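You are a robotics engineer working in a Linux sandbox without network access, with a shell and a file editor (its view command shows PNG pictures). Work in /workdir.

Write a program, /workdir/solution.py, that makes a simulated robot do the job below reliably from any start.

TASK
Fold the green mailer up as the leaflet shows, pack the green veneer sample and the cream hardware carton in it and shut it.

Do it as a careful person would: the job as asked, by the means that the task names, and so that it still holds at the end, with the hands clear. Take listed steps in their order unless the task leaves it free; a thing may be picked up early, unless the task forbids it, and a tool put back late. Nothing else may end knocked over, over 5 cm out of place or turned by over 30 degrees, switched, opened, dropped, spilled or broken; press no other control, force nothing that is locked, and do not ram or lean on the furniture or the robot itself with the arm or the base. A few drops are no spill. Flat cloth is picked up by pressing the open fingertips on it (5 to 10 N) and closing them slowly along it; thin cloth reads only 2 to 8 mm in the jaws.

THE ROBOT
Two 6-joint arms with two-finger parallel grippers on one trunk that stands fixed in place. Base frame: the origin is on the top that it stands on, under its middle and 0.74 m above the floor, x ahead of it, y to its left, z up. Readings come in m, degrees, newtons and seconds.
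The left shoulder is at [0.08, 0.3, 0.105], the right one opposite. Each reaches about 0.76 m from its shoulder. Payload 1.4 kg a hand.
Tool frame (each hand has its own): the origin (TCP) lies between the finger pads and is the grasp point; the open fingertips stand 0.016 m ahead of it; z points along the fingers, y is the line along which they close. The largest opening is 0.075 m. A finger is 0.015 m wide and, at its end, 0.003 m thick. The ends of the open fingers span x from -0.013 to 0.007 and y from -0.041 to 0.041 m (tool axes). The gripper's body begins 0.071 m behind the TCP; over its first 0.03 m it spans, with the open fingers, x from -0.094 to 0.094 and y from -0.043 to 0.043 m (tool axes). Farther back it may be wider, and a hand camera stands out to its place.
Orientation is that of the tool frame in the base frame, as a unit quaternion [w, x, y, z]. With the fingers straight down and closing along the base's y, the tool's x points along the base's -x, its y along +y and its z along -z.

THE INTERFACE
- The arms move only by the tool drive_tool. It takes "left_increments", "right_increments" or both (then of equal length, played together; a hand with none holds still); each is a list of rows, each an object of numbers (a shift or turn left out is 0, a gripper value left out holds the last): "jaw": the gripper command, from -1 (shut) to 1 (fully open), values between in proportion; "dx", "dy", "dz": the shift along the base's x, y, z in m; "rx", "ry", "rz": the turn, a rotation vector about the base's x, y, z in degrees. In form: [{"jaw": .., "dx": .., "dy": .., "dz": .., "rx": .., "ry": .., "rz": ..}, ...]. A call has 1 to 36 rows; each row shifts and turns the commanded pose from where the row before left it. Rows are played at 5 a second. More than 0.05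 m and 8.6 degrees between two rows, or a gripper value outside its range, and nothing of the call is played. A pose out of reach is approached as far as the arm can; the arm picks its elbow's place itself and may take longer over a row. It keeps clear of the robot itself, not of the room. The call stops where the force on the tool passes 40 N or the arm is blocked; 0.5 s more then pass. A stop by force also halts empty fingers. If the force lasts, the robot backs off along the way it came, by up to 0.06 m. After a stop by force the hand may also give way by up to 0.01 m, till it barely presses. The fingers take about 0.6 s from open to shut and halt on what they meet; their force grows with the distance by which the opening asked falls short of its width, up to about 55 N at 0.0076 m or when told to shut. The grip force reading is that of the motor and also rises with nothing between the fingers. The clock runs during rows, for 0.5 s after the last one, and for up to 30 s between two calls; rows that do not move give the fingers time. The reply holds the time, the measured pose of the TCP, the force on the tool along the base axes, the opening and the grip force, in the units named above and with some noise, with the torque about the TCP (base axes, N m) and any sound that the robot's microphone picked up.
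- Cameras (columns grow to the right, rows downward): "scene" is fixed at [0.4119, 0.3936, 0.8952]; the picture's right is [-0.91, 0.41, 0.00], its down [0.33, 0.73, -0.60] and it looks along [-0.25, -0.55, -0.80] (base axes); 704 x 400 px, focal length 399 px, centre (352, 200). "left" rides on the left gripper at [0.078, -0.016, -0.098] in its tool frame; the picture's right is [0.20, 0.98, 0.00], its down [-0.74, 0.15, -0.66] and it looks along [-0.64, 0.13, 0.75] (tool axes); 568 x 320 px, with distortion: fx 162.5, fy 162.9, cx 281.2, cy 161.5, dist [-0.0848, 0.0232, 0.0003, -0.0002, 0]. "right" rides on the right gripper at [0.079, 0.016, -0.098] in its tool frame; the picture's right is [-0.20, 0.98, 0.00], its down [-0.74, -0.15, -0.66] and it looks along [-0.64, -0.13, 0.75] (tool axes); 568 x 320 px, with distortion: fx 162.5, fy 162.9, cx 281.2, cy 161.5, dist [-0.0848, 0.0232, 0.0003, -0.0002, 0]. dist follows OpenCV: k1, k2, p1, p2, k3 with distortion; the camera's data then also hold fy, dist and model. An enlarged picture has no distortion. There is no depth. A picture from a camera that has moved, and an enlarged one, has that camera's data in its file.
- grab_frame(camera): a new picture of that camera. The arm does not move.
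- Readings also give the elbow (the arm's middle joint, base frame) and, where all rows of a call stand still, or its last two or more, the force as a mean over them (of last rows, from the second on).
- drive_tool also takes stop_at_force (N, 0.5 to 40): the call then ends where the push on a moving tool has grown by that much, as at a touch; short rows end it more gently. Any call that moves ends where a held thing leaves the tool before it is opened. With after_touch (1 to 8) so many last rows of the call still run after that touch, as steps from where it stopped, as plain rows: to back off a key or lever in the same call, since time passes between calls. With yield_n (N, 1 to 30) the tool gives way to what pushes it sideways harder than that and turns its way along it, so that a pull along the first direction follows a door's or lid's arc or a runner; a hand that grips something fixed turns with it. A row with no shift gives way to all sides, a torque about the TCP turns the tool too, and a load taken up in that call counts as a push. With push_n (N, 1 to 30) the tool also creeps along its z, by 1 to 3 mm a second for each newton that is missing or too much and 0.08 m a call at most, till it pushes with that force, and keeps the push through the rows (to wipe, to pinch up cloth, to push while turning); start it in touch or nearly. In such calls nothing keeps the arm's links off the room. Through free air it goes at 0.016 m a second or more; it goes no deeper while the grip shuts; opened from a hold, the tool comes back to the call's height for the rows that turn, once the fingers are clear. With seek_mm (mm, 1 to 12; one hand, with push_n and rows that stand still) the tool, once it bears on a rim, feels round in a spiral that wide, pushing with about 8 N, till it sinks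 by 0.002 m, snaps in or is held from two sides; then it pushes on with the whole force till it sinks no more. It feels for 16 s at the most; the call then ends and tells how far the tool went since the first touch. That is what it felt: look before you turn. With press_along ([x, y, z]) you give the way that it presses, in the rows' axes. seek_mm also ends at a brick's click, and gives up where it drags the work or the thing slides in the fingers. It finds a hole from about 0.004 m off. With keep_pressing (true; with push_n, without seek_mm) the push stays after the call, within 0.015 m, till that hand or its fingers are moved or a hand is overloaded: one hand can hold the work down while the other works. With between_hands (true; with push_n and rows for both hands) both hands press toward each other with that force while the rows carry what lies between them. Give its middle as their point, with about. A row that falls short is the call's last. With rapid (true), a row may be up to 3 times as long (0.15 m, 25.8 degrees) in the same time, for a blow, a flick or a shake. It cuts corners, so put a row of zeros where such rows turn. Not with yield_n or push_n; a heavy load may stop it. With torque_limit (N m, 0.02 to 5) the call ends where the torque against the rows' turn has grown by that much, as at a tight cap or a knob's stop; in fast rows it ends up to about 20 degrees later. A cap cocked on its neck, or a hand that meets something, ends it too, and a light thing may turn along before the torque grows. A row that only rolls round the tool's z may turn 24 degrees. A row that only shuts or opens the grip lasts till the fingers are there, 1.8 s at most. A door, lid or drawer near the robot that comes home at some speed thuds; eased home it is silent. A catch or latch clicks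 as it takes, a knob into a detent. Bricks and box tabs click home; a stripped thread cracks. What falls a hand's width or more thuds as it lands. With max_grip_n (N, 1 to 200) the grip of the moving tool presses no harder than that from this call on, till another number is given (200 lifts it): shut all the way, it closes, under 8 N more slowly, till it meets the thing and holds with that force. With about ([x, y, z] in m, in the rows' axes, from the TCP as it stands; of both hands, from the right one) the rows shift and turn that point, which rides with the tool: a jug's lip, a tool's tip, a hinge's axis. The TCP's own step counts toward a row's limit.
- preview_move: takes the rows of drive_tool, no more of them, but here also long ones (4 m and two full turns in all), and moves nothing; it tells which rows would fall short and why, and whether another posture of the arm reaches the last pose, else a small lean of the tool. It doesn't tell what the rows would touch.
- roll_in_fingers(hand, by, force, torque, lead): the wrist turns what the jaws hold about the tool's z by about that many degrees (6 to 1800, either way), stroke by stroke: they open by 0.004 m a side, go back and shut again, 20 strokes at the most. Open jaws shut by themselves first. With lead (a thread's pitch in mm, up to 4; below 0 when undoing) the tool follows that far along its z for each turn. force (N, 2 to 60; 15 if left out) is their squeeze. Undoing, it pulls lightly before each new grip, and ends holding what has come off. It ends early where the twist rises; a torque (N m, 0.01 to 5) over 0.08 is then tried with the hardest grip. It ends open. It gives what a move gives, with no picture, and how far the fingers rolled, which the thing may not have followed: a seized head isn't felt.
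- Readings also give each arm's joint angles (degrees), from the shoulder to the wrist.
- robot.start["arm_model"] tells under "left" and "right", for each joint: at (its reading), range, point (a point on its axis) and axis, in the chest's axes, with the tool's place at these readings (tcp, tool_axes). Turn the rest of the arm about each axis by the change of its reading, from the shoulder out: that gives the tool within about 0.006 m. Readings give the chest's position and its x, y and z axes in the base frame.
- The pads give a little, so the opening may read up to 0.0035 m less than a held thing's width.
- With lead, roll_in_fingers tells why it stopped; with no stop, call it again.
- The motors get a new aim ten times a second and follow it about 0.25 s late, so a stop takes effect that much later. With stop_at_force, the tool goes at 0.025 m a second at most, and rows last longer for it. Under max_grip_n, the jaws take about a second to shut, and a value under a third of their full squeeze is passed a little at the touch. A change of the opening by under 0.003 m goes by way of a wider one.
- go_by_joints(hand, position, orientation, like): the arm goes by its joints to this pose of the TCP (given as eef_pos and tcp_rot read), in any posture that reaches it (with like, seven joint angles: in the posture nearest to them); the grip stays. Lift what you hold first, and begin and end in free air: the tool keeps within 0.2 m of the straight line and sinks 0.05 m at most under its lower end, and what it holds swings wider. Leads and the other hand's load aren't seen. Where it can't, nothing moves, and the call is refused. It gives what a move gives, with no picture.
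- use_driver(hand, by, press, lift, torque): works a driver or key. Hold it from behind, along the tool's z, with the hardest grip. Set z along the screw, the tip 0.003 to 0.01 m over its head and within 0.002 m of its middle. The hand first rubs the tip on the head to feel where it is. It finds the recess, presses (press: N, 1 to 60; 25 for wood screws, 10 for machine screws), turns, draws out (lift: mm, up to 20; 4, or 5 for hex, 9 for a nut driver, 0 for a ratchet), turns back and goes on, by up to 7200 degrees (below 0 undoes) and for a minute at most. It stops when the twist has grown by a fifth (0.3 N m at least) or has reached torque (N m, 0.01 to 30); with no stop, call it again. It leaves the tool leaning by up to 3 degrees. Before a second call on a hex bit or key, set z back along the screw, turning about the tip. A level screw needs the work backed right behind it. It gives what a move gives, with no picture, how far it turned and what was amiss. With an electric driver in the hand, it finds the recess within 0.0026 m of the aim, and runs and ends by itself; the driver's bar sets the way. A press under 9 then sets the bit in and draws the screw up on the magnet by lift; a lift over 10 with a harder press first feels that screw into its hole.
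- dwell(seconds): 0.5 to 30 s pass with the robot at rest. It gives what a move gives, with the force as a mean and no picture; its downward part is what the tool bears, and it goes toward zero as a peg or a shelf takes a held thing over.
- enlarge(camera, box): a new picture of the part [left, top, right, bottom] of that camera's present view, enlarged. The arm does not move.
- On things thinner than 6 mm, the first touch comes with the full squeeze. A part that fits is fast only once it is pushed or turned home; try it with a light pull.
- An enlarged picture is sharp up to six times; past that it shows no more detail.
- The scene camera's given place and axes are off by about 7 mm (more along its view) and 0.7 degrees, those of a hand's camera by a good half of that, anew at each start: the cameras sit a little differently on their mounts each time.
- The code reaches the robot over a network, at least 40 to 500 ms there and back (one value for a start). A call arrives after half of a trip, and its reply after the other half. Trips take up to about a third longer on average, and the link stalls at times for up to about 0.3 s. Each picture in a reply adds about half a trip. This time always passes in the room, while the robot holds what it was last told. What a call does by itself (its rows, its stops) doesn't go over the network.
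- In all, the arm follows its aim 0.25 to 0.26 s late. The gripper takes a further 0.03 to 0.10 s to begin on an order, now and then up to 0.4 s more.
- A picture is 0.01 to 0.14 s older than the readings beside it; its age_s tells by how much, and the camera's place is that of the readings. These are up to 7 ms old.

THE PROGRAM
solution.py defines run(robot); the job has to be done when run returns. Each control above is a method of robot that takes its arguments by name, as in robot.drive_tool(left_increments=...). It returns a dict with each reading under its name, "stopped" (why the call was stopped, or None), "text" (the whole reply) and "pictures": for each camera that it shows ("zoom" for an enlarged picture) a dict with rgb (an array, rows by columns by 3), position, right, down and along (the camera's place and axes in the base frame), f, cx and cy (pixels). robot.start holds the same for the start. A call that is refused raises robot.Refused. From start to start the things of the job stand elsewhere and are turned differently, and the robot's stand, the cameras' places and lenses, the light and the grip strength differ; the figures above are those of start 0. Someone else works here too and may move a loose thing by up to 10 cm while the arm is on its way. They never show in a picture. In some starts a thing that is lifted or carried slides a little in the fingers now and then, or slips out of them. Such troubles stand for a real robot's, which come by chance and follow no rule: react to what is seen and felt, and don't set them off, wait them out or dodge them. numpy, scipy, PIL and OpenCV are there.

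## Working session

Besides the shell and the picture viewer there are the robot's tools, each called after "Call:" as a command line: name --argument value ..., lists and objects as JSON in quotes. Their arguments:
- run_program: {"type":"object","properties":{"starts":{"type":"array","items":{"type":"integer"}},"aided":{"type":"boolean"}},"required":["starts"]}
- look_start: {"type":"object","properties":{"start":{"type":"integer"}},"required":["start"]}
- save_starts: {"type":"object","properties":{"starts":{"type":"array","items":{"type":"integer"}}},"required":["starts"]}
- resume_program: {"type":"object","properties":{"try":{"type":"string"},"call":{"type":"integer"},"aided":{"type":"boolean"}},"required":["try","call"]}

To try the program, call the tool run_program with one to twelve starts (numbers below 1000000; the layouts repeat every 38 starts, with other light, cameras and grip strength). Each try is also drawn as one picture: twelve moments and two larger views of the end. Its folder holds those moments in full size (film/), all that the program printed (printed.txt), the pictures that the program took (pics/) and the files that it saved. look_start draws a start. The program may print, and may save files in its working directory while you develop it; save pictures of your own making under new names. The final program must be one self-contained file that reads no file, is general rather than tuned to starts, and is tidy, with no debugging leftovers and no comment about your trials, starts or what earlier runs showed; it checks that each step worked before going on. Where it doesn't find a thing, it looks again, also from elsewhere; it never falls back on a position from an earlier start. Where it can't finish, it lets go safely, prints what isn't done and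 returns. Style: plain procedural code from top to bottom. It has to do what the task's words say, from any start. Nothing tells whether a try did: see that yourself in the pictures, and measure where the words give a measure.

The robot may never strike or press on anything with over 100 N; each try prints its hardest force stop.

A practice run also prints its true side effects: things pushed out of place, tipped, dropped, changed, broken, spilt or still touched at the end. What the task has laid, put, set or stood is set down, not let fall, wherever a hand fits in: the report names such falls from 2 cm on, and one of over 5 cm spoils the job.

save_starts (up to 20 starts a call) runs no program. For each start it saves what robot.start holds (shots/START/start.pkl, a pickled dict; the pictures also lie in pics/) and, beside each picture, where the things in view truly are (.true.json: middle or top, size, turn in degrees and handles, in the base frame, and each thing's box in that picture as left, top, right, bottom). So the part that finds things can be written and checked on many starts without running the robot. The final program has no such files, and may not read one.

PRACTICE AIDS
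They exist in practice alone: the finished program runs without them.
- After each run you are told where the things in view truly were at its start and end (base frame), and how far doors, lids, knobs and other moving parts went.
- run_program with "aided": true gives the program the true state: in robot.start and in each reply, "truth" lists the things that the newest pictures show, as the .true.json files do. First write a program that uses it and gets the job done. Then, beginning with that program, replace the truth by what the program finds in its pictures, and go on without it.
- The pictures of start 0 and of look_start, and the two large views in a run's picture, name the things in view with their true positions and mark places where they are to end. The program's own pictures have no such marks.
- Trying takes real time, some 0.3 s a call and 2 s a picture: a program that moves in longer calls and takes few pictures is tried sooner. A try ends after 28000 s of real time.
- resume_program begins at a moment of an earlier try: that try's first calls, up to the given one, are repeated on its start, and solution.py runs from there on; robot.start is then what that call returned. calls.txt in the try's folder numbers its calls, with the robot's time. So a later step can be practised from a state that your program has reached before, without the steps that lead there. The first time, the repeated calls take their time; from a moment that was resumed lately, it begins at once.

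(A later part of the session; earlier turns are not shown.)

```bash
cd /workdir && cat src/3_move* src/9_run* && cat dev/real.py dev/stop.py rs lt
```

```text
# ---------------------------------------------------------------- moving

def tool_axes(along, camera_side):
    """The tool's axes from the way its fingers point and the side that its camera is on."""
    z = unit(np.asarray(along, float))
    x = unit(camera_side - z * (z @ camera_side))
    return np.column_stack([x, np.cross(z, x), z])


def leaning(to_u, to_v, camera):
    """The axes of a tool that points down, its camera at that heading, with its body leant over."""
    return turn_of([-to_v, to_u, 0]) @ tool_axes(-Z, rot(Z, camera)[:, 0])


def step(point, R, width, finger=0, force=(0, 0, 0), pace=0.03):
    """A waypoint with the fingertips' middle, or the tip of finger 1 or -1, at the point, pressing with the force."""
    at = TIP + finger * width / 2 * Y
    return dict(p=np.asarray(point, float) - R @ at, R=R, width=width, at=at, force=np.asarray(force, float), pace=pace)


def backed_off(way, distance, direction=None):
    """The waypoint drawn back along the fingers, or moved in the given direction, without its force."""
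    direction = -way['R'][:, 2] if direction is None else direction
    return dict(way, p=way['p'] + distance * direction, force=np.zeros(3))


def placed(ways, R, t):
    return [dict(way, p=t + R @ way['p'], R=R @ way['R'], force=R @ way['force']) for way in ways]


def box_pose():
    return np.array([STATE['box'][key] for key in POSE])


def at_pose(ways, pose):
    return placed(ways, rot(Z, pose[2]), np.array([*pose[:2], 0]))


def on_box(ways):
    return at_pose(ways, box_pose())


def mirrored(ways, side):
    """The waypoints for the mailer's + side, turned into those for the given side."""
    M = np.array([side, 1, 1.])
    return [dict(way, p=way['p'] * M, R=M[:, None] * way['R'] * [1, side, 1], at=way['at'] * [1, side, 1],
                 force=way['force'] * M) for way in ways]


def between(a, b, share):
    way = {key: a[key] + (b[key] - a[key]) * share for key in ('p', 'width', 'at', 'force', 'pace')}
    return dict(way, R=turn_of(turn_between(a['R'], b['R']) * share) @ a['R'])


def pressing(hand, q, at, force):
    """The joint commands that make the force: the soft joints are aimed past their places."""
    p, R, places, axes = true_forward(hand, q)
    return q + (MOTOR_GIVE + LINK_GIVE) * joint_torques(places, axes, p + (R @ at[..., None])[..., 0], force)


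def postures(hand, ways):
    p, R, at, force = (np.array([way[key] for way in ways]) for key in ('p', 'R', 'at', 'force'))
    return pressing(hand, true_inverse(hand, p, R), at, force)


def way_at(hand, q, width=OPEN):
    p, R = true_forward(hand, q)[:2]
    return step(p + R @ TIP, R, width)


def lag(hand):
    """How far the fingertips have stayed behind their waypoint."""
    p, R = true_forward(hand, joints(hand))[:2]
    return np.linalg.norm(p - STATE['way'][hand]['p'] + (R - STATE['way'][hand]['R']) @ TIP)


def take_pose(hand):
    """Take the pose where the hand stands as the one last commanded."""
    STATE['command'][hand] = joints(hand)
    STATE['way'][hand] = way_at(hand, joints(hand), opening(hand))


def settle(hand):
    """Command the hand's pose outright, so that the next shifts start from a known pose."""
    p, R = forward(hand, STATE['command'][hand])[:2]
    x, y, z, w = Rotation.from_matrix(R).as_quat()
    STATE['reading'] = STATE['robot'].go_by_joints(hand=hand, position=p.tolist(), orientation=[w, x, y, z],
                                                   like=np.insert(STATE['command'][hand], 2, 0).tolist())


def stand_still():
    STATE['grips'] = {}
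    for hand in SIDE:
        take_pose(hand)
        settle(hand)


def rows_for(hand, q, widths):
    p, R = forward(hand, np.vstack([STATE['command'][hand], q]))[:2]
    numbers = np.c_[np.diff(p, axis=0), turn_between(R[:-1], R[1:]), np.clip(np.array(widths) / OPEN * 2 - 1, -1, 1)]
    return [dict(zip(('dx', 'dy', 'dz', 'rx', 'ry', 'rz', 'jaw'), row)) for row in numbers.tolist()]


def play(tracks, **options):
    """Send each hand's postures and openings, one a row. Card that gives way in the jaws does not end the move."""
    for hand, (q, widths) in tracks.items():
        if joint_room(q[-1]) < 0 or joint_room(q).min() < min(0, joint_room(STATE['command'][hand])) - 0.5:
            raise Trouble('the %s arm cannot reach a pose' % hand)
    done, count = 0, len(q)
    while done < count:
        rows = {hand + '_increments': rows_for(hand, q[done:done + 36], widths[done:done + 36]) for hand, (q, widths) in tracks.items()}
        reply = STATE['reading'] = STATE['robot'].drive_tool(**rows, **options)
        STATE['clicks'] += reply['text'].count('click')
        gave_way = re.search(r'row (\d+).*held thing left', reply['stopped'] or '')
        slipped = any(opening(hand) < least for hand, least in STATE['grips'].items())
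        if slipped or reply['stopped'] and not gave_way or 'out of reach' in reply['text']:
            stand_still()
            raise Trouble('the load has slipped out of the jaws' if slipped else 'a move was cut short')
        done = min(count, done + (int(gave_way[1]) if gave_way else 36))
        for hand, (q, widths) in tracks.items():
            STATE['command'][hand] = q[done - 1]
        if gave_way:
            for hand in SIDE:
                settle(hand)


def move_hands(paths, rest=0, **options):
    """Take the hands through their waypoints together, on straight lines."""
    fine = {hand: [STATE['way'][hand]] for hand in paths}
    for goals in zip(*paths.values()):
        legs = [(hand, fine[hand][-1], goal) for hand, goal in zip(paths, goals)]
        count = max(max(np.linalg.norm(b['p'] - a['p']), np.linalg.norm(turn_between(a['R'], b['R'])) / 250,
                        abs(b['width'] - a['width'])) / b['pace'] + np.linalg.norm(b['force'] - a['force']) / 5
                    for _, a, b in legs)
        for hand, a, b in legs:
            fine[hand] += [between(a, b, share) for share in np.linspace(0, 1, int(count + 0.99) + 1)[1:-1]] + [b]
    fine = {hand: ways[1:] + ways[-1:] * rest for hand, ways in fine.items()}
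    play({hand: (postures(hand, ways), [way['width'] for way in ways]) for hand, ways in fine.items()}, **options)
    for hand, ways in fine.items():
        STATE['way'][hand] = ways[-1]


def move(hand, ways, rest=0, **options):
    move_hands({hand: ways}, rest, **options)


def route(hand, goal, width, gap=0.02):
    """Postures that lead through free air to the goal, or None."""
    start, other = STATE['command'][hand], arm_balls(OTHER[hand], joints(OTHER[hand]), OPEN)

    def gaps(q):
        return arm_gaps(hand, q, width, STATE['box'], other)
    first, last = np.minimum(gaps(np.array([start, goal])) - 0.002, gap)

    def free(q):
        away = [abs(q - end).max(-1, keepdims=True) * 0.0006 for end in (start, goal)]
        return (gaps(q) > np.minimum(gap, np.minimum(first + away[0], last + away[1]))).all((0, -1))
    if free(np.linspace(start, goal, 50)):
        return [start, goal]
    rng = np.random.default_rng(0)
    for spread in (10, 15, 20, 25, 30, 40, 50):
        ends = np.linspace(start, goal, 9)[rng.integers(0, 4, (150, 2)) + [0, 5]]
        bends = np.clip(ends + spread * (rng.normal(size=(150, 1, 6)) + 0.5 * rng.normal(size=ends.shape)),
                        JOINT_LOW + 4, JOINT_HIGH - 4)
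        tries = np.concatenate([0 * bends[:, :1] + start, bends, 0 * bends[:, :1] + goal], 1)
        for count in (2, 7):
            tries = tries[free(np.linspace(tries[:, :-1], tries[:, 1:], count)).all(1)]
        for corners in tries[np.argsort(abs(np.diff(tries, axis=1)).max(2).sum(1))]:
            if free(np.linspace(corners[:-1], corners[1:], 40)).all():
                return list(corners)
    return None


def travel(hand, way):
    """Go through free air to the waypoint."""
    goal = postures(hand, [way])[0]
    corners = route(hand, goal, way['width']) or route(hand, goal, way['width'], 0.007)
    if corners is None:
        raise Trouble('the %s arm finds no free way' % hand)
    q = np.vstack([np.linspace(a, b, 100) for a, b in zip(corners, corners[1:])])
    p, R = forward(hand, q)[:2]
    effort = np.max([np.linalg.norm(np.diff(p, axis=0), axis=1) / 0.04, abs(np.diff(q, axis=0)).max(1) / 9,
                     np.linalg.norm(turn_between(R[:-1], R[1:]), axis=1) / 8], 0)
    effort = np.r_[0, np.cumsum(effort)]
    marks = np.linspace(0, effort[-1], int(effort[-1]) + 2)[1:]
    q = np.column_stack([np.interp(marks, effort, column) for column in q.T])
    play({hand: (q, np.where(marks < marks[-1] / 3, min(way['width'], STATE['way'][hand]['width']), way['width']))})
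    STATE['way'][hand] = way


def visit(hand, ways, **options):
    travel(hand, ways[0])
    move(hand, ways[1:], **options)


def let_go(hand):
    """Open the fingers a little and draw them back."""
    take_pose(hand)
    way = dict(STATE['way'][hand], width=min(OPEN, opening(hand) + 0.02))
    for distance in (0.07, 0.04, 0.02, 0):
        away = backed_off(way, distance, unit(Z - 2 * way['R'][:, 2]))
        if joint_room(postures(hand, [away])[0]) > 0:
            return move(hand, [way, way, away])


# ---------------------------------------------------------------- the job

def free_hands():
    """Let go of everything and draw both hands back; the hand that holds the mailer first lays it down."""
    stand_still()
    holder = STATE['hold'] and opening(STATE['hold'][0]) > 0.0008 and STATE['hold'][0]
    for hand in sorted(SIDE, key=lambda hand: hand == holder):
        try:
            if hand == holder:
                STATE['way'][hand]['width'] = 0
                release()
            elif arm_room(hand, joints(hand), opening(hand), STATE['box']) < 0.02:
                let_go(hand)
        except Trouble:
            let_go(hand)
    STATE['hold'] = None


def attempt(action, name, *more):
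    """Do a step; where it goes wrong, free the hands. Tells whether it ran through."""
    try:
        action(name, *more)
        return True
    except (Trouble, STATE['robot'].Refused) as trouble:
        print('%s (%s): %s.' % (action.__name__.replace('_', ' ').capitalize(), name, trouble))
        free_hands()
        return False


def fold(action, name, least=None, tries=4):
    """Repeat the action till the named panel is seen to stand at the least angle or more, or else till it has locked."""
    while STATE['box'][name] < least if least else name not in STATE['locked']:
        if not tries:
            raise Trouble('the %s panel is not folded' % name)
        tries -= 1
        if attempt(action, name):
            look(name, hand=STATE['worker'])
        else:
            look(name, 'front', 'back')


def pack(name):
    """Put the item in till it is seen to lie in the mailer."""
    for _ in range(5):
        attempt(put_in, name)
        look(hand=STATE['worker'])
        if name not in STATE['items'] and lies_in_mailer(name, STATE['worker'], 0.019 + 0.017 * len(STATE['packed'])):
            return STATE['packed'].append(name)
    raise Trouble('the %s is not packed' % name)


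def do_job():
    find_mailer()
    for name in ITEMS:
        locate(name)
    items, STATE['items'] = STATE['items'], {}
    track, STATE['items'] = np.linspace(box_pose(), back_wall_place()[3], 9), items
    for name in ITEMS:
        any(attempt(put_aside, name, track) for _ in range(4))
    fold(raise_front_wall, 'front', 56, 14)
    hold, goal = back_wall_place()[2:]
    bring(goal, hold)
    release()
    look('front')
    STATE['places'].append(box_pose())
    for hand in SIDE:
        rest(OTHER[hand])
        calibrate(hand, 4)
    fold(raise_back_wall, 'back', 20)
    fold(overfold_back_wall, 'back', 51)
    first, second = '+-' if STATE['worker'] == 'right' else '-+'
    for name in ('front ear' + first, 'back ear' + first, 'front ear' + second, 'back ear' + second):
        fold(fold_ear, name, 45)
    for tag in (second, first):
        fold(raise_flap, 'outer' + tag, 40)
    fold(roll_first_wall, 'outer' + first)
    fold(roll_second_wall, 'outer' + second)
    for name in ITEMS:
        pack(name)
    for tag in (first, second):
        fold(fold_wing, 'wing' + tag, 80)
    fold(shut_lid, 'lid', 80)
    for hand in SIDE:
        rest(hand)


def run(robot):
    STATE.update(robot=robot, reading=robot.start, error=dict.fromkeys(SIDE, ERROR_GUESS), command={}, way={}, mount={}, rest={},
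                 items={}, sightings=[], locked=[], packed=[], clicks=0, hold=None, worker=None, chance=np.random.default_rng(0))
    STATE['last seen'] = {}
    try:
        stand_still()
        do_job()
        print('The mailer is folded, packed and shut.')
    except (Trouble, robot.Refused) as trouble:
        undone = ['folded up'] * (len(STATE['locked']) < 2) + ['packed'] * (len(STATE['packed']) < 2) + ['shut']
        print('Stopped because %s: the mailer is not %s.' % (trouble, ' or '.join(undone)))
        with suppress(Trouble, robot.Refused):
            free_hands()
            for hand in SIDE:
                rest(hand)
# ---- development overlay
import pickle,traceback,time
from PIL import Image
np.set_printoptions(precision=3,suppress=True,linewidth=170)
DBG=dict(tt={},T={},pics=[],n=0,states={},off=np.zeros(3),old=dict(FLAT),v=0,cpu=time.time())
def log(*a):
    if 'f' not in DBG: DBG['f']=open('log.txt','w')
    print(*a,file=DBG['f']); DBG['f'].flush()
TN={'front':'front wall','back':'back wall','lid':'lid','tuck':'tuck flap'}
for t_,s_ in (('+','right'),('-','left')): TN.update({'outer'+t_:s_+' outer wall','top'+t_:s_+' wall top','inner'+t_:s_+' inner wall','front ear'+t_:s_+' front ear','back ear'+t_:s_+' back ear','wing'+t_:s_+' lid wing'})
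IN={'veneer sample':'green veneer sample','hardware carton':'cream hardware carton'}
SH=lambda n:''.join(w[0] for w in n.split())+n[-1] if n[-1] in '+-' else n[0].upper()
def tbox(T=None):
    T=T or DBG['T']; m=T['green mailer']
    return dict(FLAT,x=m['centre'][0],y=m['centre'][1],yaw=m['yaw'],**{n:T['green mailer '+t]['now'] for n,t in TN.items() if 'green mailer '+t in T})
def mine(pose):
    "true pose -> the program's frame"
    o=DBG['off']; return rot(Z,o[2])@(np.array(pose)*[1,1,0])+o+pose[2]*Z
def tpose(n='green mailer'): m=DBG['T'][n]; return np.r_[m['centre'][:2],m['yaw']]
def tstate():
    if 'green mailer' not in DBG['T']: return ''
    b=tbox(); old=DBG['old']; ch=[n for n in NAMES[1:] if abs(b[n]-old[n])>2.4]; old.update({n:b[n] for n in ch}); t=DBG['T']['green mailer']['tilt']
    return ('tilt%d '%t if t>1 else '')+' '.join('%s=%.0f'%(SH(n),b[n]) for n in ch)
def est():
    if 'green mailer' not in DBG['T']: return 'M%.0f,%.0f,%.0f '%tuple(wrapped(box_pose())*[100,100,1])+' '.join('%s%.0f'%(SH(n),STATE['box'][n]) for n in NAMES[1:] if abs(STATE['box'][n]-DBG['old'][n])>5)+(DBG['old'].update(STATE['box']) or '')
    b=tbox(); e=wrapped(box_pose()-mine(tpose()))
    return 'M%.0f,%.0f,%.0f '%tuple(tpose()*[100,100,1])+('STALE ' if DBG.get('stale') else '')+'e%.0f,%.0f,%.0f '%tuple(np.round(e*[1000,1000,1])+0)+tstate()+''.join(' ~%s%.0f'%(SH(n),STATE['box'][n]) for n in NAMES[1:] if abs(STATE['box'][n]-b[n])>(4 if n in DBG.get('uns',()) else 12))
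< truncated 20 characters >'reading']=STATE['robot'].dwell(seconds=s)
def keep(): DBG['states'][DBG['n']]=pickle.dumps(({k:v for k,v in STATE.items() if k not in('robot','reading','camera','sightings')},DBG['off'],DBG['old']))
class Spy:
    def __init__(s,r): s.r=r; s.start=r.start; s.Refused=r.Refused; s.upd(r.start)
    def upd(s,r):
        L=r.get('truth') or []
        for x in L: DBG['T'][x['name']]=x
        if L: DBG['stale']='green mailer' not in [x['name'] for x in L] and (DBG.get('stale') or not r.get('pictures'))
    def __getattr__(s,n):
        def f(**k):
            keep(); t0=time.time(); r=getattr(s.r,n)(**k); DBG['tt'][n[:5]]=DBG['tt'].get(n[:5],0)+np.array([1,time.time()-t0]); s.upd(r); DBG['n']+=1
            ex=[l for l in r.get('text','').split('\n') if l and not re.match('time|left_|right_|chest|left joints|right joints|stops so far',l)]
            if ex and n in('drive_tool','dwell'): log('  !',DBG['n'],re.sub(r'\(the readings are.*one|; the commanded pose.*one','',' | '.join(ex))[:150])
            for c,p in (r.get('pictures') or {}).items(): DBG['pics'].append((DBG['n'],k.get('camera'),p,{a:b for a,b in STATE['reading'].items() if a not in('pictures','truth')},dict(DBG['T']),[f.name for f in traceback.extract_stack()][-6:]))
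            return r
        return f
def say(tag,h=None):
    s=''
    if h:
        w=STATE['way'][h]; p,R=true_forward(h,joints(h))[:2]; B=rot(Z,STATE['box']['yaw']); r=STATE['reading']
        s='%s%sF%sw%.0f'%(h[0],np.round(1000*(p+R@w['at']-w['p']-w['R']@w['at'])@B).astype(int),np.round(np.array(r[h+'_contact_force'])@B).astype(int),1000*opening(h))
    log('  .%d'%DBG['n'],tag,s,tstate())
def shot(name,cam=None): Image.fromarray((snap(cam) if cam else close_up()[0])['rgb'].astype(np.uint8)).save(name+'.png')
def wrap(name,before=None,after=None):
    old=globals()[name]
    def f(*a,**k):
        if before: before(*a,**k)
        try: r=old(*a,**k)
        except Trouble as e:
            if not hasattr(e,'seen'): e.seen=1; log('TROUBLE#%d'%DBG['n'],str(e)[:60],'>'.join(f.name for f in traceback.extract_tb(e.__traceback__) if f.name!='f'))
            raise
        if after: after(r,*a,**k)
        return r
    f.__name__=name; globals()[name]=f
def _cal(r,h,n):
    if 'green mailer' in DBG['T']:
        t=tpose(); d=wrapped(box_pose()-t)[2]; DBG['off']=np.r_[(box_pose()-rot(Z,d)@t)[:2],d]
    log(' cal#%d'%DBG['n'],h[0],len(STATE['sightings']),'off',np.round(DBG['off']*[1000,1000,1],1))
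wrap('calibrate',after=_cal)
wrap('measure',after=lambda r,c,u=():(DBG.update(uns=u),log(' l#%d'%DBG['n'],c[0]['name'][0],'%.2f'%r,est())))
for n_ in 'raise_front_wall raise_back_wall overfold_back_wall fold_ear raise_flap roll_first_wall roll_second_wall fold_wing shut_lid put_in'.split(): wrap(n_,lambda n,*a,k=n_:log('>#%d'%DBG['n'],k,n if n[-1] in'+-' else ''))
wrap('best_place',after=lambda r,*a,**k:log(' plan %s%.0f(%.0f,%.0f,%.0f)'%(r[0][0][0],r[3],*wrapped(r[2])*[100,100,1]),*r[1][1:]))
wrap('drag',lambda s,a,g:log(' drag%d(%.0f,%.0f)'%(1000*s[2],*100*(g-a)[:2])))
wrap('look'); wrap('do_job'); wrap('put_aside'); wrap('lies_in_mailer',after=lambda r,*a:log(' in',r))
wrap('locate',after=lambda r,n,h=None:log(' loc#%d'%DBG['n'],n[0],np.round(STATE['items'][n]*[100,100,1]),*(['e',np.round(wrapped(2*(STATE['items'][n]-mine(tpose(IN[n]))))*[500,500,.5])] if IN[n] in DBG['T'] else [])))
wrap('move_item',after=lambda r,n,h,*a:log(' moved#%d'%DBG['n'],n[0],h[0]))
def _mv(r,paths,*a,**k):
    f=[f for f in traceback.extract_stack() if f.name not in('f','_mv','move_hands','move','visit','hold_wall')][-1]
    say(f.name[:2]+str(f.lineno)[-3:],list(paths)[0])
wrap('move_hands',after=_mv)
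_run=run
def run(robot):
    try:
        if 'RES' in globals():
            s,DBG['off'],DBG['old']=pickle.loads(RES); STATE.update(s,robot=Spy(robot),reading=robot.start,sightings=[]); DBG['n']=RES_N
            if type(robot).__name__=='Mock':
                for h in SIDE: robot.P[h]=forward(h,STATE['command'][h])[:2]
            pause(0.5); STATE['camera']={n:snap(n) for n in('scene','left','right')}; main()
        else: _run(Spy(robot))
    except SystemExit: pass
    except Exception: log('\n'.join(l[:140] for l in traceback.format_exc().split('\n') if not re.match(r'\s*[~^]',l))[-500:])
    finally:
        log('END#%d t%.0f real%.0f'%(DBG['n'],STATE['reading']['time'],time.time()-DBG['cpu']),*([' '.join('%s%.0f'%(SH(n),tbox()[n]) for n in NAMES[1:])] if 'green mailer' in DBG['T'] else []))
        log('cpu%.0f'%time.process_time(),*['%s %d:%d'%(k,*v) for k,v in DBG['tt'].items()]); keep(); pickle.dump(DBG['pics'],open('pics.pkl','wb')); pickle.dump(DBG['states'],open('states.pkl','wb'))
_fh=free_hands
def free_hands():
    try: shot('t%d'%DBG['n'])
    except IndexError: shot('t%d'%DBG['n'],'scene')
    log(' state',tstate()); DBG['tr']=DBG.get('tr',0)+1
    if DBG['tr']>=globals().get('MAXT',6): raise SystemExit
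    _fh()
#!/usr/bin/env python3
import sys,glob,pickle
d=glob.glob('/workdir/runs/%03d_start%s'%(int(sys.argv[1]),sys.argv[4] if len(sys.argv)>4 else '*'))[0]; n=int(sys.argv[2])
s=open('/workdir/src/9_run.py').read(); L=s[s.index('def do_job'):].split('\n\n\n')[0].split('\n')[1:]; i=[sys.argv[3] in l for l in L].index(True)
while L[i].startswith('     '): i-=1
open('/workdir/dev/res.py','w').write('RES=%r\nRES_N=%d\ndef main():\n%s\n'%(pickle.load(open(d+'/states.pkl','rb'))[n],n,'\n'.join([l for l in L[:i] if 'first, second =' in l]+L[i:])))
if len(sys.argv)>5: open('/workdir/dev/res.py','a').write('_main=main\ndef main():\n    %s\n    _main()\n'%sys.argv[5])
#!/usr/bin/env python3
"""./lt RUN START [from-to ...]: compact log; without ranges the steps and the lines round the first trouble"""
import sys,glob,re
L=[re.sub(r'\.([] ])',r'\1',re.sub(' +',' ',l.strip()).replace('[ ','[').replace(' ]',']')) for l in open(glob.glob('/workdir/runs/%03d_start%s'%(int(sys.argv[1]),sys.argv[2]))[0]+'/log.txt')]
N=[];n=0
for l in L:
    m=re.search(r'(?:#|^\.|^! )(\d+)',l); n=int(m[1]) if m else n; N.append(n)
if sys.argv[3:]:
    for r in sys.argv[3:]: a,b=map(int,r.split('-')); print('; '.join(l for l,n in zip(L,N) if a<=n<=b))
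else:
    o=[]
    for l in L:
        if not l: continue
        if l[0]=='>': w=l.split(); o.append(w[0][1:]+''.join(p[:2] for p in w[1].split('_'))+(w[2][0]+w[-1][-1] if w[2:] else ''))
        elif l.startswith('TROUBLE'): o.append(' '.join(l.split()[:-1])[6:50].upper())
        elif l[0]=='!' and 'held thing' not in l: o.append(l[:60])
        elif l[:2]=='l#' and float(l.split()[2])<.7: o.append(' '.join(l.split()[:3]))
        elif l[:3] in('END','dra','Tra'): o.append(l[:22])
    print(sys.argv[2]+':',' '.join(o))
```

```bash
cd /workdir && ls runs | tail -15; for r in 68 69 70 71 72; do for d in runs/0${r}_start*; do s=${d##*start}; echo "== $r $s"; grep -n -A26 -m2 'roll_first' $d/log.txt | grep -v plan | sed 's/^[0-9]*[-:]//' | tr -s ' ' | tr '\n' ';' | cut -c1-2200; echo; done; done
```

```text
063_start4
064_start0
064_start2
064_start23
064_start31
064_start4
064_start8
065_start2
066_start2
067_start2
068_start2
069_start2
070_start2
071_start2
072_start2
== 68 2

== 69 2

== 70 2

== 71 2

== 72 2
>#256 roll_first_wall outer+; .258 br499 l[0 4 2]F[-1 0 0]w2 F=67 o+=42; l#261 r 0.83 M32,5,-72 e1,0,0 ~be-71; .262 re472 l[-1 0 -4]F[ 0 -1 -1]w40 F=63; l#266 l 0.84 M32,5,-72 e-1,1,0 ~be-71; .268 ta482 l[2 0 1]F[1 0 0]w2 F=68 o-=41; .269 ro654 l[ 1 -3 -1]F[1 0 5]w2 ; .271 ro655 r[-2 2 3]F[2 3 1]w74 o+=88 fe+=89 be+=88; .272 ro656 l[ 0 -3 -1]F[ 1 -1 12]w2 F=84 o-=36 fe-=77; .273 ro657 r[-1 -3 0]F[1 1 3]w65 t+=24 i+=25 be+=93; .274 re472 l[ 0 -3 -2]F[0 0 0]w40 ; l#277 l 0.84 M32,5,-72 e1,-3,0 ~be-71; .279 ro665 l[-3 3 6]F[0 1 1]w0 i+=33 fe+=92 o-=32 be-=44;TROUBLE#279 the back ear is not in the jaws roll_first_wall; state ; .283 le518 l[ 1 -1 -4]F[ 0 0 -1]w20 t+=22 i+=27 fe-=74; .284 le518 r[ 3 -4 -7]F[ 0 -1 -1]w75 o+=47 t+=11 i+=15 fe+=64 o-=36 fe-=63; l#287 l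 0.70 M31,10,-80 e0,-2,-1 be+=57 ~F63 ~t+35 ~fe+90 ~be+95 ~be-71;>#287 roll_first_wall outer+; .290 ta482 r[ 2 1 -1]F[0 1 0]w2 F=67 o+=44; .291 br499 r[-2 1 -2]F[-1 1 0]w2 ; l#294 l 0.70 M31,5,-79 e1,-1,0 ~fe+83 ~be+83; .295 re472 r[ 2 -4 -4]F[-1 0 0]w40 F=63; l#299 l 0.74 M31,5,-79 e0,-2,0 ~fe+83 ~be+83; .301 ta482 l[0 0 0]F[ 0 -1 0]w2 F=68 o+=41; .302 ro654 l[ 0 -4 -2]F[-2 0 10]w2 ; .304 ro655 r[-2 -1 1]F[1 2 0]w75 o+=78 fe+=84 be+=81; .305 ro656 l[-1 -3 -2]F[ 1 -1 10]w2 F=84 fe+=88 fe-=76; .306 ro657 r[-1 -7 -4]F[1 0 3]w65 o+=90 t+=22 i+=32 fe+=90 be+=93; .307 re472 l[-1 1 -5]F[0 0 0]w40 F=78 fe-=69; l#310 l 0.86 M31,5,-79 e0,0,0 ~t+35 ~i+15; .312 ro665 l[ 0 -2 0]F[0 0 2]w2 be-=54; .313 ro668 l[ 1 -5 -4]F[-2 1 13]w2 t+=28 be+=89 be-=85; .315 lo694 r[ 4 -14 4]F[-2 -2 5]w8 t+=58 i+=122 o-=26 fe-=63; .316 lo700 r[ 15 -21 -29]F[-1 2 12]w10 F=81 t+=61 i+=118 o-=23 be-=81; .317 lo700 r[ 13 -16 -22]F[-3 1 17]w9 t+=64 i+=116; .318 lo700 r[ 11 -17 -20]F[-1 0 20]w9 ; .319 lo700 r[ 12 -20 -28]F[-1 1 16]w9 ; .320 lo701 r[ 1 -2 -6]F[-1 2 1]w30 i+=70 w+=23;
```

```bash
cd /workdir && for r in 68 69 70 71; do echo "== $r"; ./lt $r 2 255-310 | cut -c1-1800; done; cat src/6_plan.py
```

```text
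== 68
.281 a 61.2 71.4/36.5/82.3 r[-6 -4 1]F[-1 0 3]w61; .282 p 63.0 77.2/31.5/82.9 r[-6 -9 -2]F[-2 -1 11]w63; .283 close 50.4 98.3/15.3/88.4 r[-5 -12 -5]F[-1 -3 13]w50; .284 press 50.2 98.5/15.3/88.4 r[-4 -14 -8]F[-3 -5 24]w50; .285 back 60.8 96.8/22.3/85.7 r[-6 -3 -5]F[-2 1 4]w61; .286 swing 38.0 93.7/36.3/84.7 r[2 -9 -11]F[0 0 2]w38; .287 down 29.6 85.9/72.7/83.4 r[3 -5 1]F[1 -1 1]w30; .288 sq 8.4 70.6/109.6/82.3 r[3 -5 2]F[0 -1 2]w8; .289 w12 12.4 71.1/107.9/82.4 r[2 -5 -6]F[-1 -1 2]w12; .290 dn 12.4 71.1/107.9/82.4 r[2 -5 -2]F[0 1 4]w12; .291 up 12.4 71.6/107.3/82.5 r[3 -3 -6]F[1 -1 -1]w12; .292 grip 10.4 71.9/107.9/82.6 r[3 -3 -5]F[0 0 0]w10; .293 f12 10.0 76.0/104.2/82.7 r[4 -3 -5]F[0 1 8]w10; ! 294 heard: click, click; .294 f22 10.4 81.0/99.3/83.0 r[5 -9 -24]F[0 2 11]w10; .295 open 30.2 80.3/98.9/83.0 r[3 -8 -13]F[0 0 -1]w30; END#295 t655 real65 F83 B89 L0 T0 o+90 t+80 i+99 fe+90 be+90 w+22 o-25 t-1 i-1 fe-69 be-82 w-0; cpu1 dwell 1:2 grab_ 3:3 drive 15:51
== 69
.282 lo691 r[3 -7 -1]F[-1 -1 1]w8 B=89 t+=70 i+=110 w+=19 fe-=71; .283 lo694 r[0 0 -3]F[1 0 -1]w30 t+=74 i+=105 w+=22 be-=82; ! 285 heard: click, click; .285 lo697 r[1 0 -4]F[0 0 0]w30 F=87 t+=91 i+=89 o-=14 fe-=66; .286 ma084 l[0 1 -3]F[1 0 0]w16 be-=73; l#289 r 0.79 M33,3,-69 e-1,2,-1 ~o-32 ~fe-82; >#289 roll_second_wall outer-; plan l13(30,-10,-78) 1 125; .292 ta483 r[1 2 2]F[0 0 0]w2; .293 br500 r[-1 7 1]F[0 0 1]w2; l#296 l 0.62 M30,-10,-78 e-1,1,0 ~fe-82; l#299 l 0.86 M30,-10,-78 e-1,1,0 ~fe-82; .300 ro682 r[0 5 0]F[-1 1 10]w2; .302 lo691 l[-7 2 1]F[-1 0 1]w0 B=86 o-=10 t-=-1 i-=-6 fe-=60 be-=58; TROUBLE#302 the side wall has not rolled over roll_second_wall>lock_wall; state; .306 le518 l[-1 -1 -3]F[0 -1 0]w20 fe-=64; .307 re473 r[-1 1 1]F[0 -2 -2]w40; l#310 r 0.83 M31,-12,-80 e1,1,0 ~fe-82 ~be-82; >#310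 roll_second_wall outer-; plan l13(31,-12,-79) 1 125
== 70
.282 lo692 r[3 -9 -1]F[-1 -1 1]w8 B=89 t+=71 i+=109 w+=19 fe-=69; ! 283 heard: click, click; .283 lo695 r[0 1 -3]F[0 0 -1]w30 t+=79 i+=100 w+=22 o-=26 be-=82; ! 285 stopped in row 11 (right hand): the held thing left the tool; .288 lo698 r[0 -1 -3]F[-1 0 0]w30 F=89 t+=94 i+=86 o-=8 fe-=64; .289 ma085 l[-3 -1 -2]F[0 1 -1]w16 be-=62; l#292 r 0.82 M33,3,-69 e0,1,0; >#292 roll_second_wall outer-; plan l12(32,-13,-78) 1 125; .295 ta483 r[1 0 2]F[0 0 1]w2 fe-=60; .296 br500 r[2 5 2]F[-1 1 0]w2; l#299 l 0.78 M32,-14,-78 e-2,1,-1; .300 ro683 r[3 3 1]F[-1 2 9]w2; .303 lo692 l[1 -2 10]F[3 0 5]w3 F=86 o-=0 t-=109 i-=63 fe-=93 be-=93; TROUBLE#303 the side wall has not rolled over roll_second_wall>lock_wall; state; .307 le518 l[0 -1 -5]F[0 0 -1]w22 t-=116 i-=55; .308 re473 r[-2 -3 -3]F[0 -1 -1]w40
== 71
.282 lo694 r[3 -8 -1]F[-1 0 2]w8 B=89 t+=70 i+=110 w+=19 o-=26 fe-=68; .283 lo697 r[0 1 -3]F[1 0 0]w30 t+=75 i+=104 w+=22 be-=82; ! 285 stopped in row 10 (right hand): the held thing left the tool; ! 288 heard: click, click; .288 lo701 r[0 -2 -3]F[-1 -1 -1]w30 F=87 t+=94 i+=86 o-=12 fe-=63; .289 ma088 l[-3 -1 -3]F[-1 0 0]w16 be-=70; l#292 r 0.62 M33,3,-69 e-2,1,0 ~o-26; l#295 r 0.73 M33,3,-69 e0,3,0 ~o-26; >#295 roll_second_wall outer-; plan l13(32,-13,-78) 1 125; .298 ta483 r[1 0 0]F[-1 0 0]w2 fe-=60; .299 br500 r[-1 3 0]F[0 1 0]w2; l#302 l 0.85 M31,-13,-79 e-4,0,0; .303 ro684 r[0 0 -2]F[-1 1 11]w2 tilt3; .305 ro686 l[-2 -2 -2]F[-3 -1 0]w0 tilt3 F=84 o-=16 t-=89 i-=10; .306 ro687 r[0 0 -2]F[0 -1 10]w2 F=88 o-=10 t-=44 i-=1 be-=58; .307 lo694 l[0 -2 0]F[3 -1 0]w2 fe-=90; TROUBLE#307 the side wall has not rolled over roll_second_wall>lock_wall; state
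# ---------------------------------------------------------------- choosing where the mailer should lie

HOLDS = list(product(SIDE, (1, -1), (125, 100, 135)))
PLACES = lattice(np.arange(0.12, 0.53, 0.015), np.arange(-0.42, 0.43, 0.015), range(-198, 20, 6))


def wrapped(change):
    """A change of pose, with its turn taken the short way round."""
    return change - 360 * np.round(change / 360 * Z)


def room_at(hand, ways, poses, room=30.0, other=None):
    """For each pose of the ways, the arm's least room on them: in degrees at a joint or in millimetres round the arm."""
    room, turns = np.zeros(len(poses)) + room, rot(Z, poses[:, 2])
    for exact, way in product((False, True), ways):
        live = np.flatnonzero(room > 0)
        if not len(live):
            break
        p, R = turns[live] @ way['p'] + poses[live] * [1, 1, 0], turns[live] @ way['R']
        if exact:
            q = true_inverse(hand, p, R)
            room[live] = np.min([room[live], joint_room(q), joint_room(pressing(hand, q, way['at'], turns[live] @ way['force'])),
                                 1000 * arm_room(hand, q, way['width'], other=other)], 0)
        else:
            room[live[joint_room(inverse(hand, p, R)) < -3]] = 0
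    return room


def mailer_room(poses):
    """For each pose, how far (mm) the mailer keeps from the things round it and, with more care, its weight from the table's edge."""
    rim = rim_points(panel_frames(lying_at(0 * Z, STATE['box'])))[::6]
    points = with_radii(put(rim, poses), [0.012] * len(rim))
    feet = [[*foot_of(hand)[:2], z, 0.055] for hand in SIDE for z in (0.03, 0.1)]
    return 1000 * np.min([leaflet_distance(points[..., :3]).min(-1) - 0.012, ball_gap(points, item_balls()),
                          ball_gap(points[..., rim[:, 2] > 0.015, :], np.vstack([POST[:8], feet])),
                          0.22 * (on_table(put(np.array([[0, 0.06, 0], [0, -0.02, 0]]), poses)).min(-1) - 0.012)], 0)


def gap_between(hand, ways, other_ways, poses, shape):
    """For each pose, the least gap (mm) between the two arms on their ways, and between their links and the mailer."""
    turns, middles, arms = rot(Z, poses[:, 2])[:, None], poses[:, None] * [1, 1, 0], []
    for arm, path in ((hand, ways), (OTHER[hand], other_ways))[:1 + bool(other_ways)]:
        p, R = (np.array([way[key] for way in path if 'alone' not in way]) for key in 'pR')
        arms.append(arm_balls(arm, true_inverse(arm, put(p, poses), turns @ R), 0))
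    links = np.concatenate(arms, 1)[:, :, 20:]
    card = card_distance(panel_frames(lying_at(0 * Z, shape)), (links[..., :3] - middles[:, None]) @ turns, NAMES[:5]) - links[..., 3]
    apart = ball_gap(*(balls.reshape(len(poses), -1, 4) for balls in arms)) if other_ways else 1
    return 1000 * np.minimum(apart - 0.008, card.min((1, 2)) + 0.01)


def best_of(places, jobs, helps, angles):
    """The job (hand, side, ways), the other hand's hold and the mailer's pose that leave the arms the most room, and that room.

    helps(hold, side) gives the ways of the other hand; the angles are those of panels that the job takes out of the arms' way.
    """
    change = wrapped(places - box_pose())
    poses = box_pose() + np.vstack([0 * Z, change])
    effort = np.r_[-1.5, 12 * np.hypot(*change.T[:2]) + 0.02 * abs(change[:, 2])]
    best, choice = -99, None
    for hand, side, ways in jobs:
        room = room_at(hand, ways, poses, 13)
        room[room > 0] = np.minimum(room[room > 0], 2 * mailer_room(poses[room > 0]))
        for hold in (hold for hold in HOLDS if hold[0] != hand):
            other_ways = helps(hold, side)
            both = room_at(hold[0], hold_path(hold, easy_wall())[:3:2] + other_ways, poses, room)
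            toll = effort + (hold != STATE['hold']) + 2 * (hold[1] == side) + 1.5 * (hold[2] != 125) + 999 * (both <= 0)
            for batch in np.array_split(np.argsort(toll - both)[:400], min(20, len(poses))):
                if both[batch[0]] - toll[batch[0]] > best:
                    least = np.minimum(both[batch], gap_between(hand, ways, other_ways, poses[batch], dict(STATE['box'], **angles)))
                    scores = least - toll[batch] - 999 * (least <= 0)
                    if scores.max() > best:
                        best, choice = scores.max(), ((hand, side, ways), hold, poses[batch[scores.argmax()]], least[scores.argmax()])
    return choice


def best_place(jobs, helps, **angles):
    """Like best_of, first among the places nearby and then ever farther."""
    away = np.linalg.norm(wrapped(PLACES - box_pose()) * [1, 1, 0.002], axis=1)
    for places, enough in ((PLACES[away < 0.07], 10), (PLACES[::5], 10), (PLACES, 0)):
        choice = best_of(places, jobs, helps, angles)
        if choice and choice[3] > enough:
            return choice
    raise Trouble('there is no place where both hands reach the mailer')


def hold_room(poses):
    """For each of the mailer's poses and each hold, the arm's room while the other arm rests."""
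    resting = {hand: arm_balls(hand, STATE['rest'][hand], OPEN) for hand in SIDE}
    return np.stack([room_at(hold[0], hold_path(hold, easy_wall())[:3:2], poses, other=resting[OTHER[hold[0]]]) for hold in HOLDS], -1)


def easy_wall():
    """The angle at which the front wall is held while the mailer is moved."""
    return (68, 83, 88)[len(STATE['locked'])]


def next_stroke(goal, last_hold):
    """The hold for the next stroke on the mailer's way to the goal, the number of poses that it lasts, and the whole way."""
    start, rng = box_pose(), np.random.default_rng(0)
    change = wrapped(goal - start)
    least, choice = 50, None
    for count, enough in ((1, 2.5), (100, 4.5), (500, 50)):
        changes = change - np.outer(np.arange(count) % 2, Z) * 360 * np.sign(change[2]) * (abs(change[2]) > 100)
        corners = start + np.linspace(0, 1, 4)[:, None, None] * changes
        corners[1:3, 1:] += (rng.normal(size=(count - 1, 3)) + rng.normal(size=(2, count - 1, 3))) * [0.035, 0.05, 15]
        length = (np.linalg.norm(np.diff(corners, axis=0) * [1, 1, 0.004], axis=2)).sum(0)
        steps = int(np.median(length) / 0.075) + 1
        tracks = np.concatenate([np.linspace(a, b, steps, endpoint=False) for a, b in zip(corners, corners[1:])] + [corners[3:]])
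        clear = mailer_room(tracks)
        free = (clear >= min(0, clear[0, 0]) - 1).all(0)
        if not free.any():
            continue
        tracks, length = tracks[:, free], length[free]
        room = hold_room(tracks.reshape(-1, 3))
        toll = np.where(room > 0, np.exp(-abs(room) / 3), 99).reshape(len(tracks), -1, len(HOLDS))
        to_go, swaps = toll[-1] + [last_hold not in (None, hold) for hold in HOLDS], []
        for here in toll[-2::-1]:
            stay = here + to_go
            to_go = np.minimum(stay, 1 + 3 * here + (stay + 2 * here).min(1, keepdims=True))
            swaps.insert(0, to_go < stay)
        cost = stay + length[:, None] + [hold != STATE['hold'] for hold in HOLDS]
        track, k = np.unravel_index(cost.argmin(), cost.shape)
        if cost.min() < least:
            least, choice = cost.min(), (HOLDS[k], ([swap[track, k] for swap in swaps[1:]] + [True]).index(True) + 2, tracks[:, track])
        if least < enough:
            return choice
    raise Trouble('there is no way to slide the mailer to where it is needed')
```

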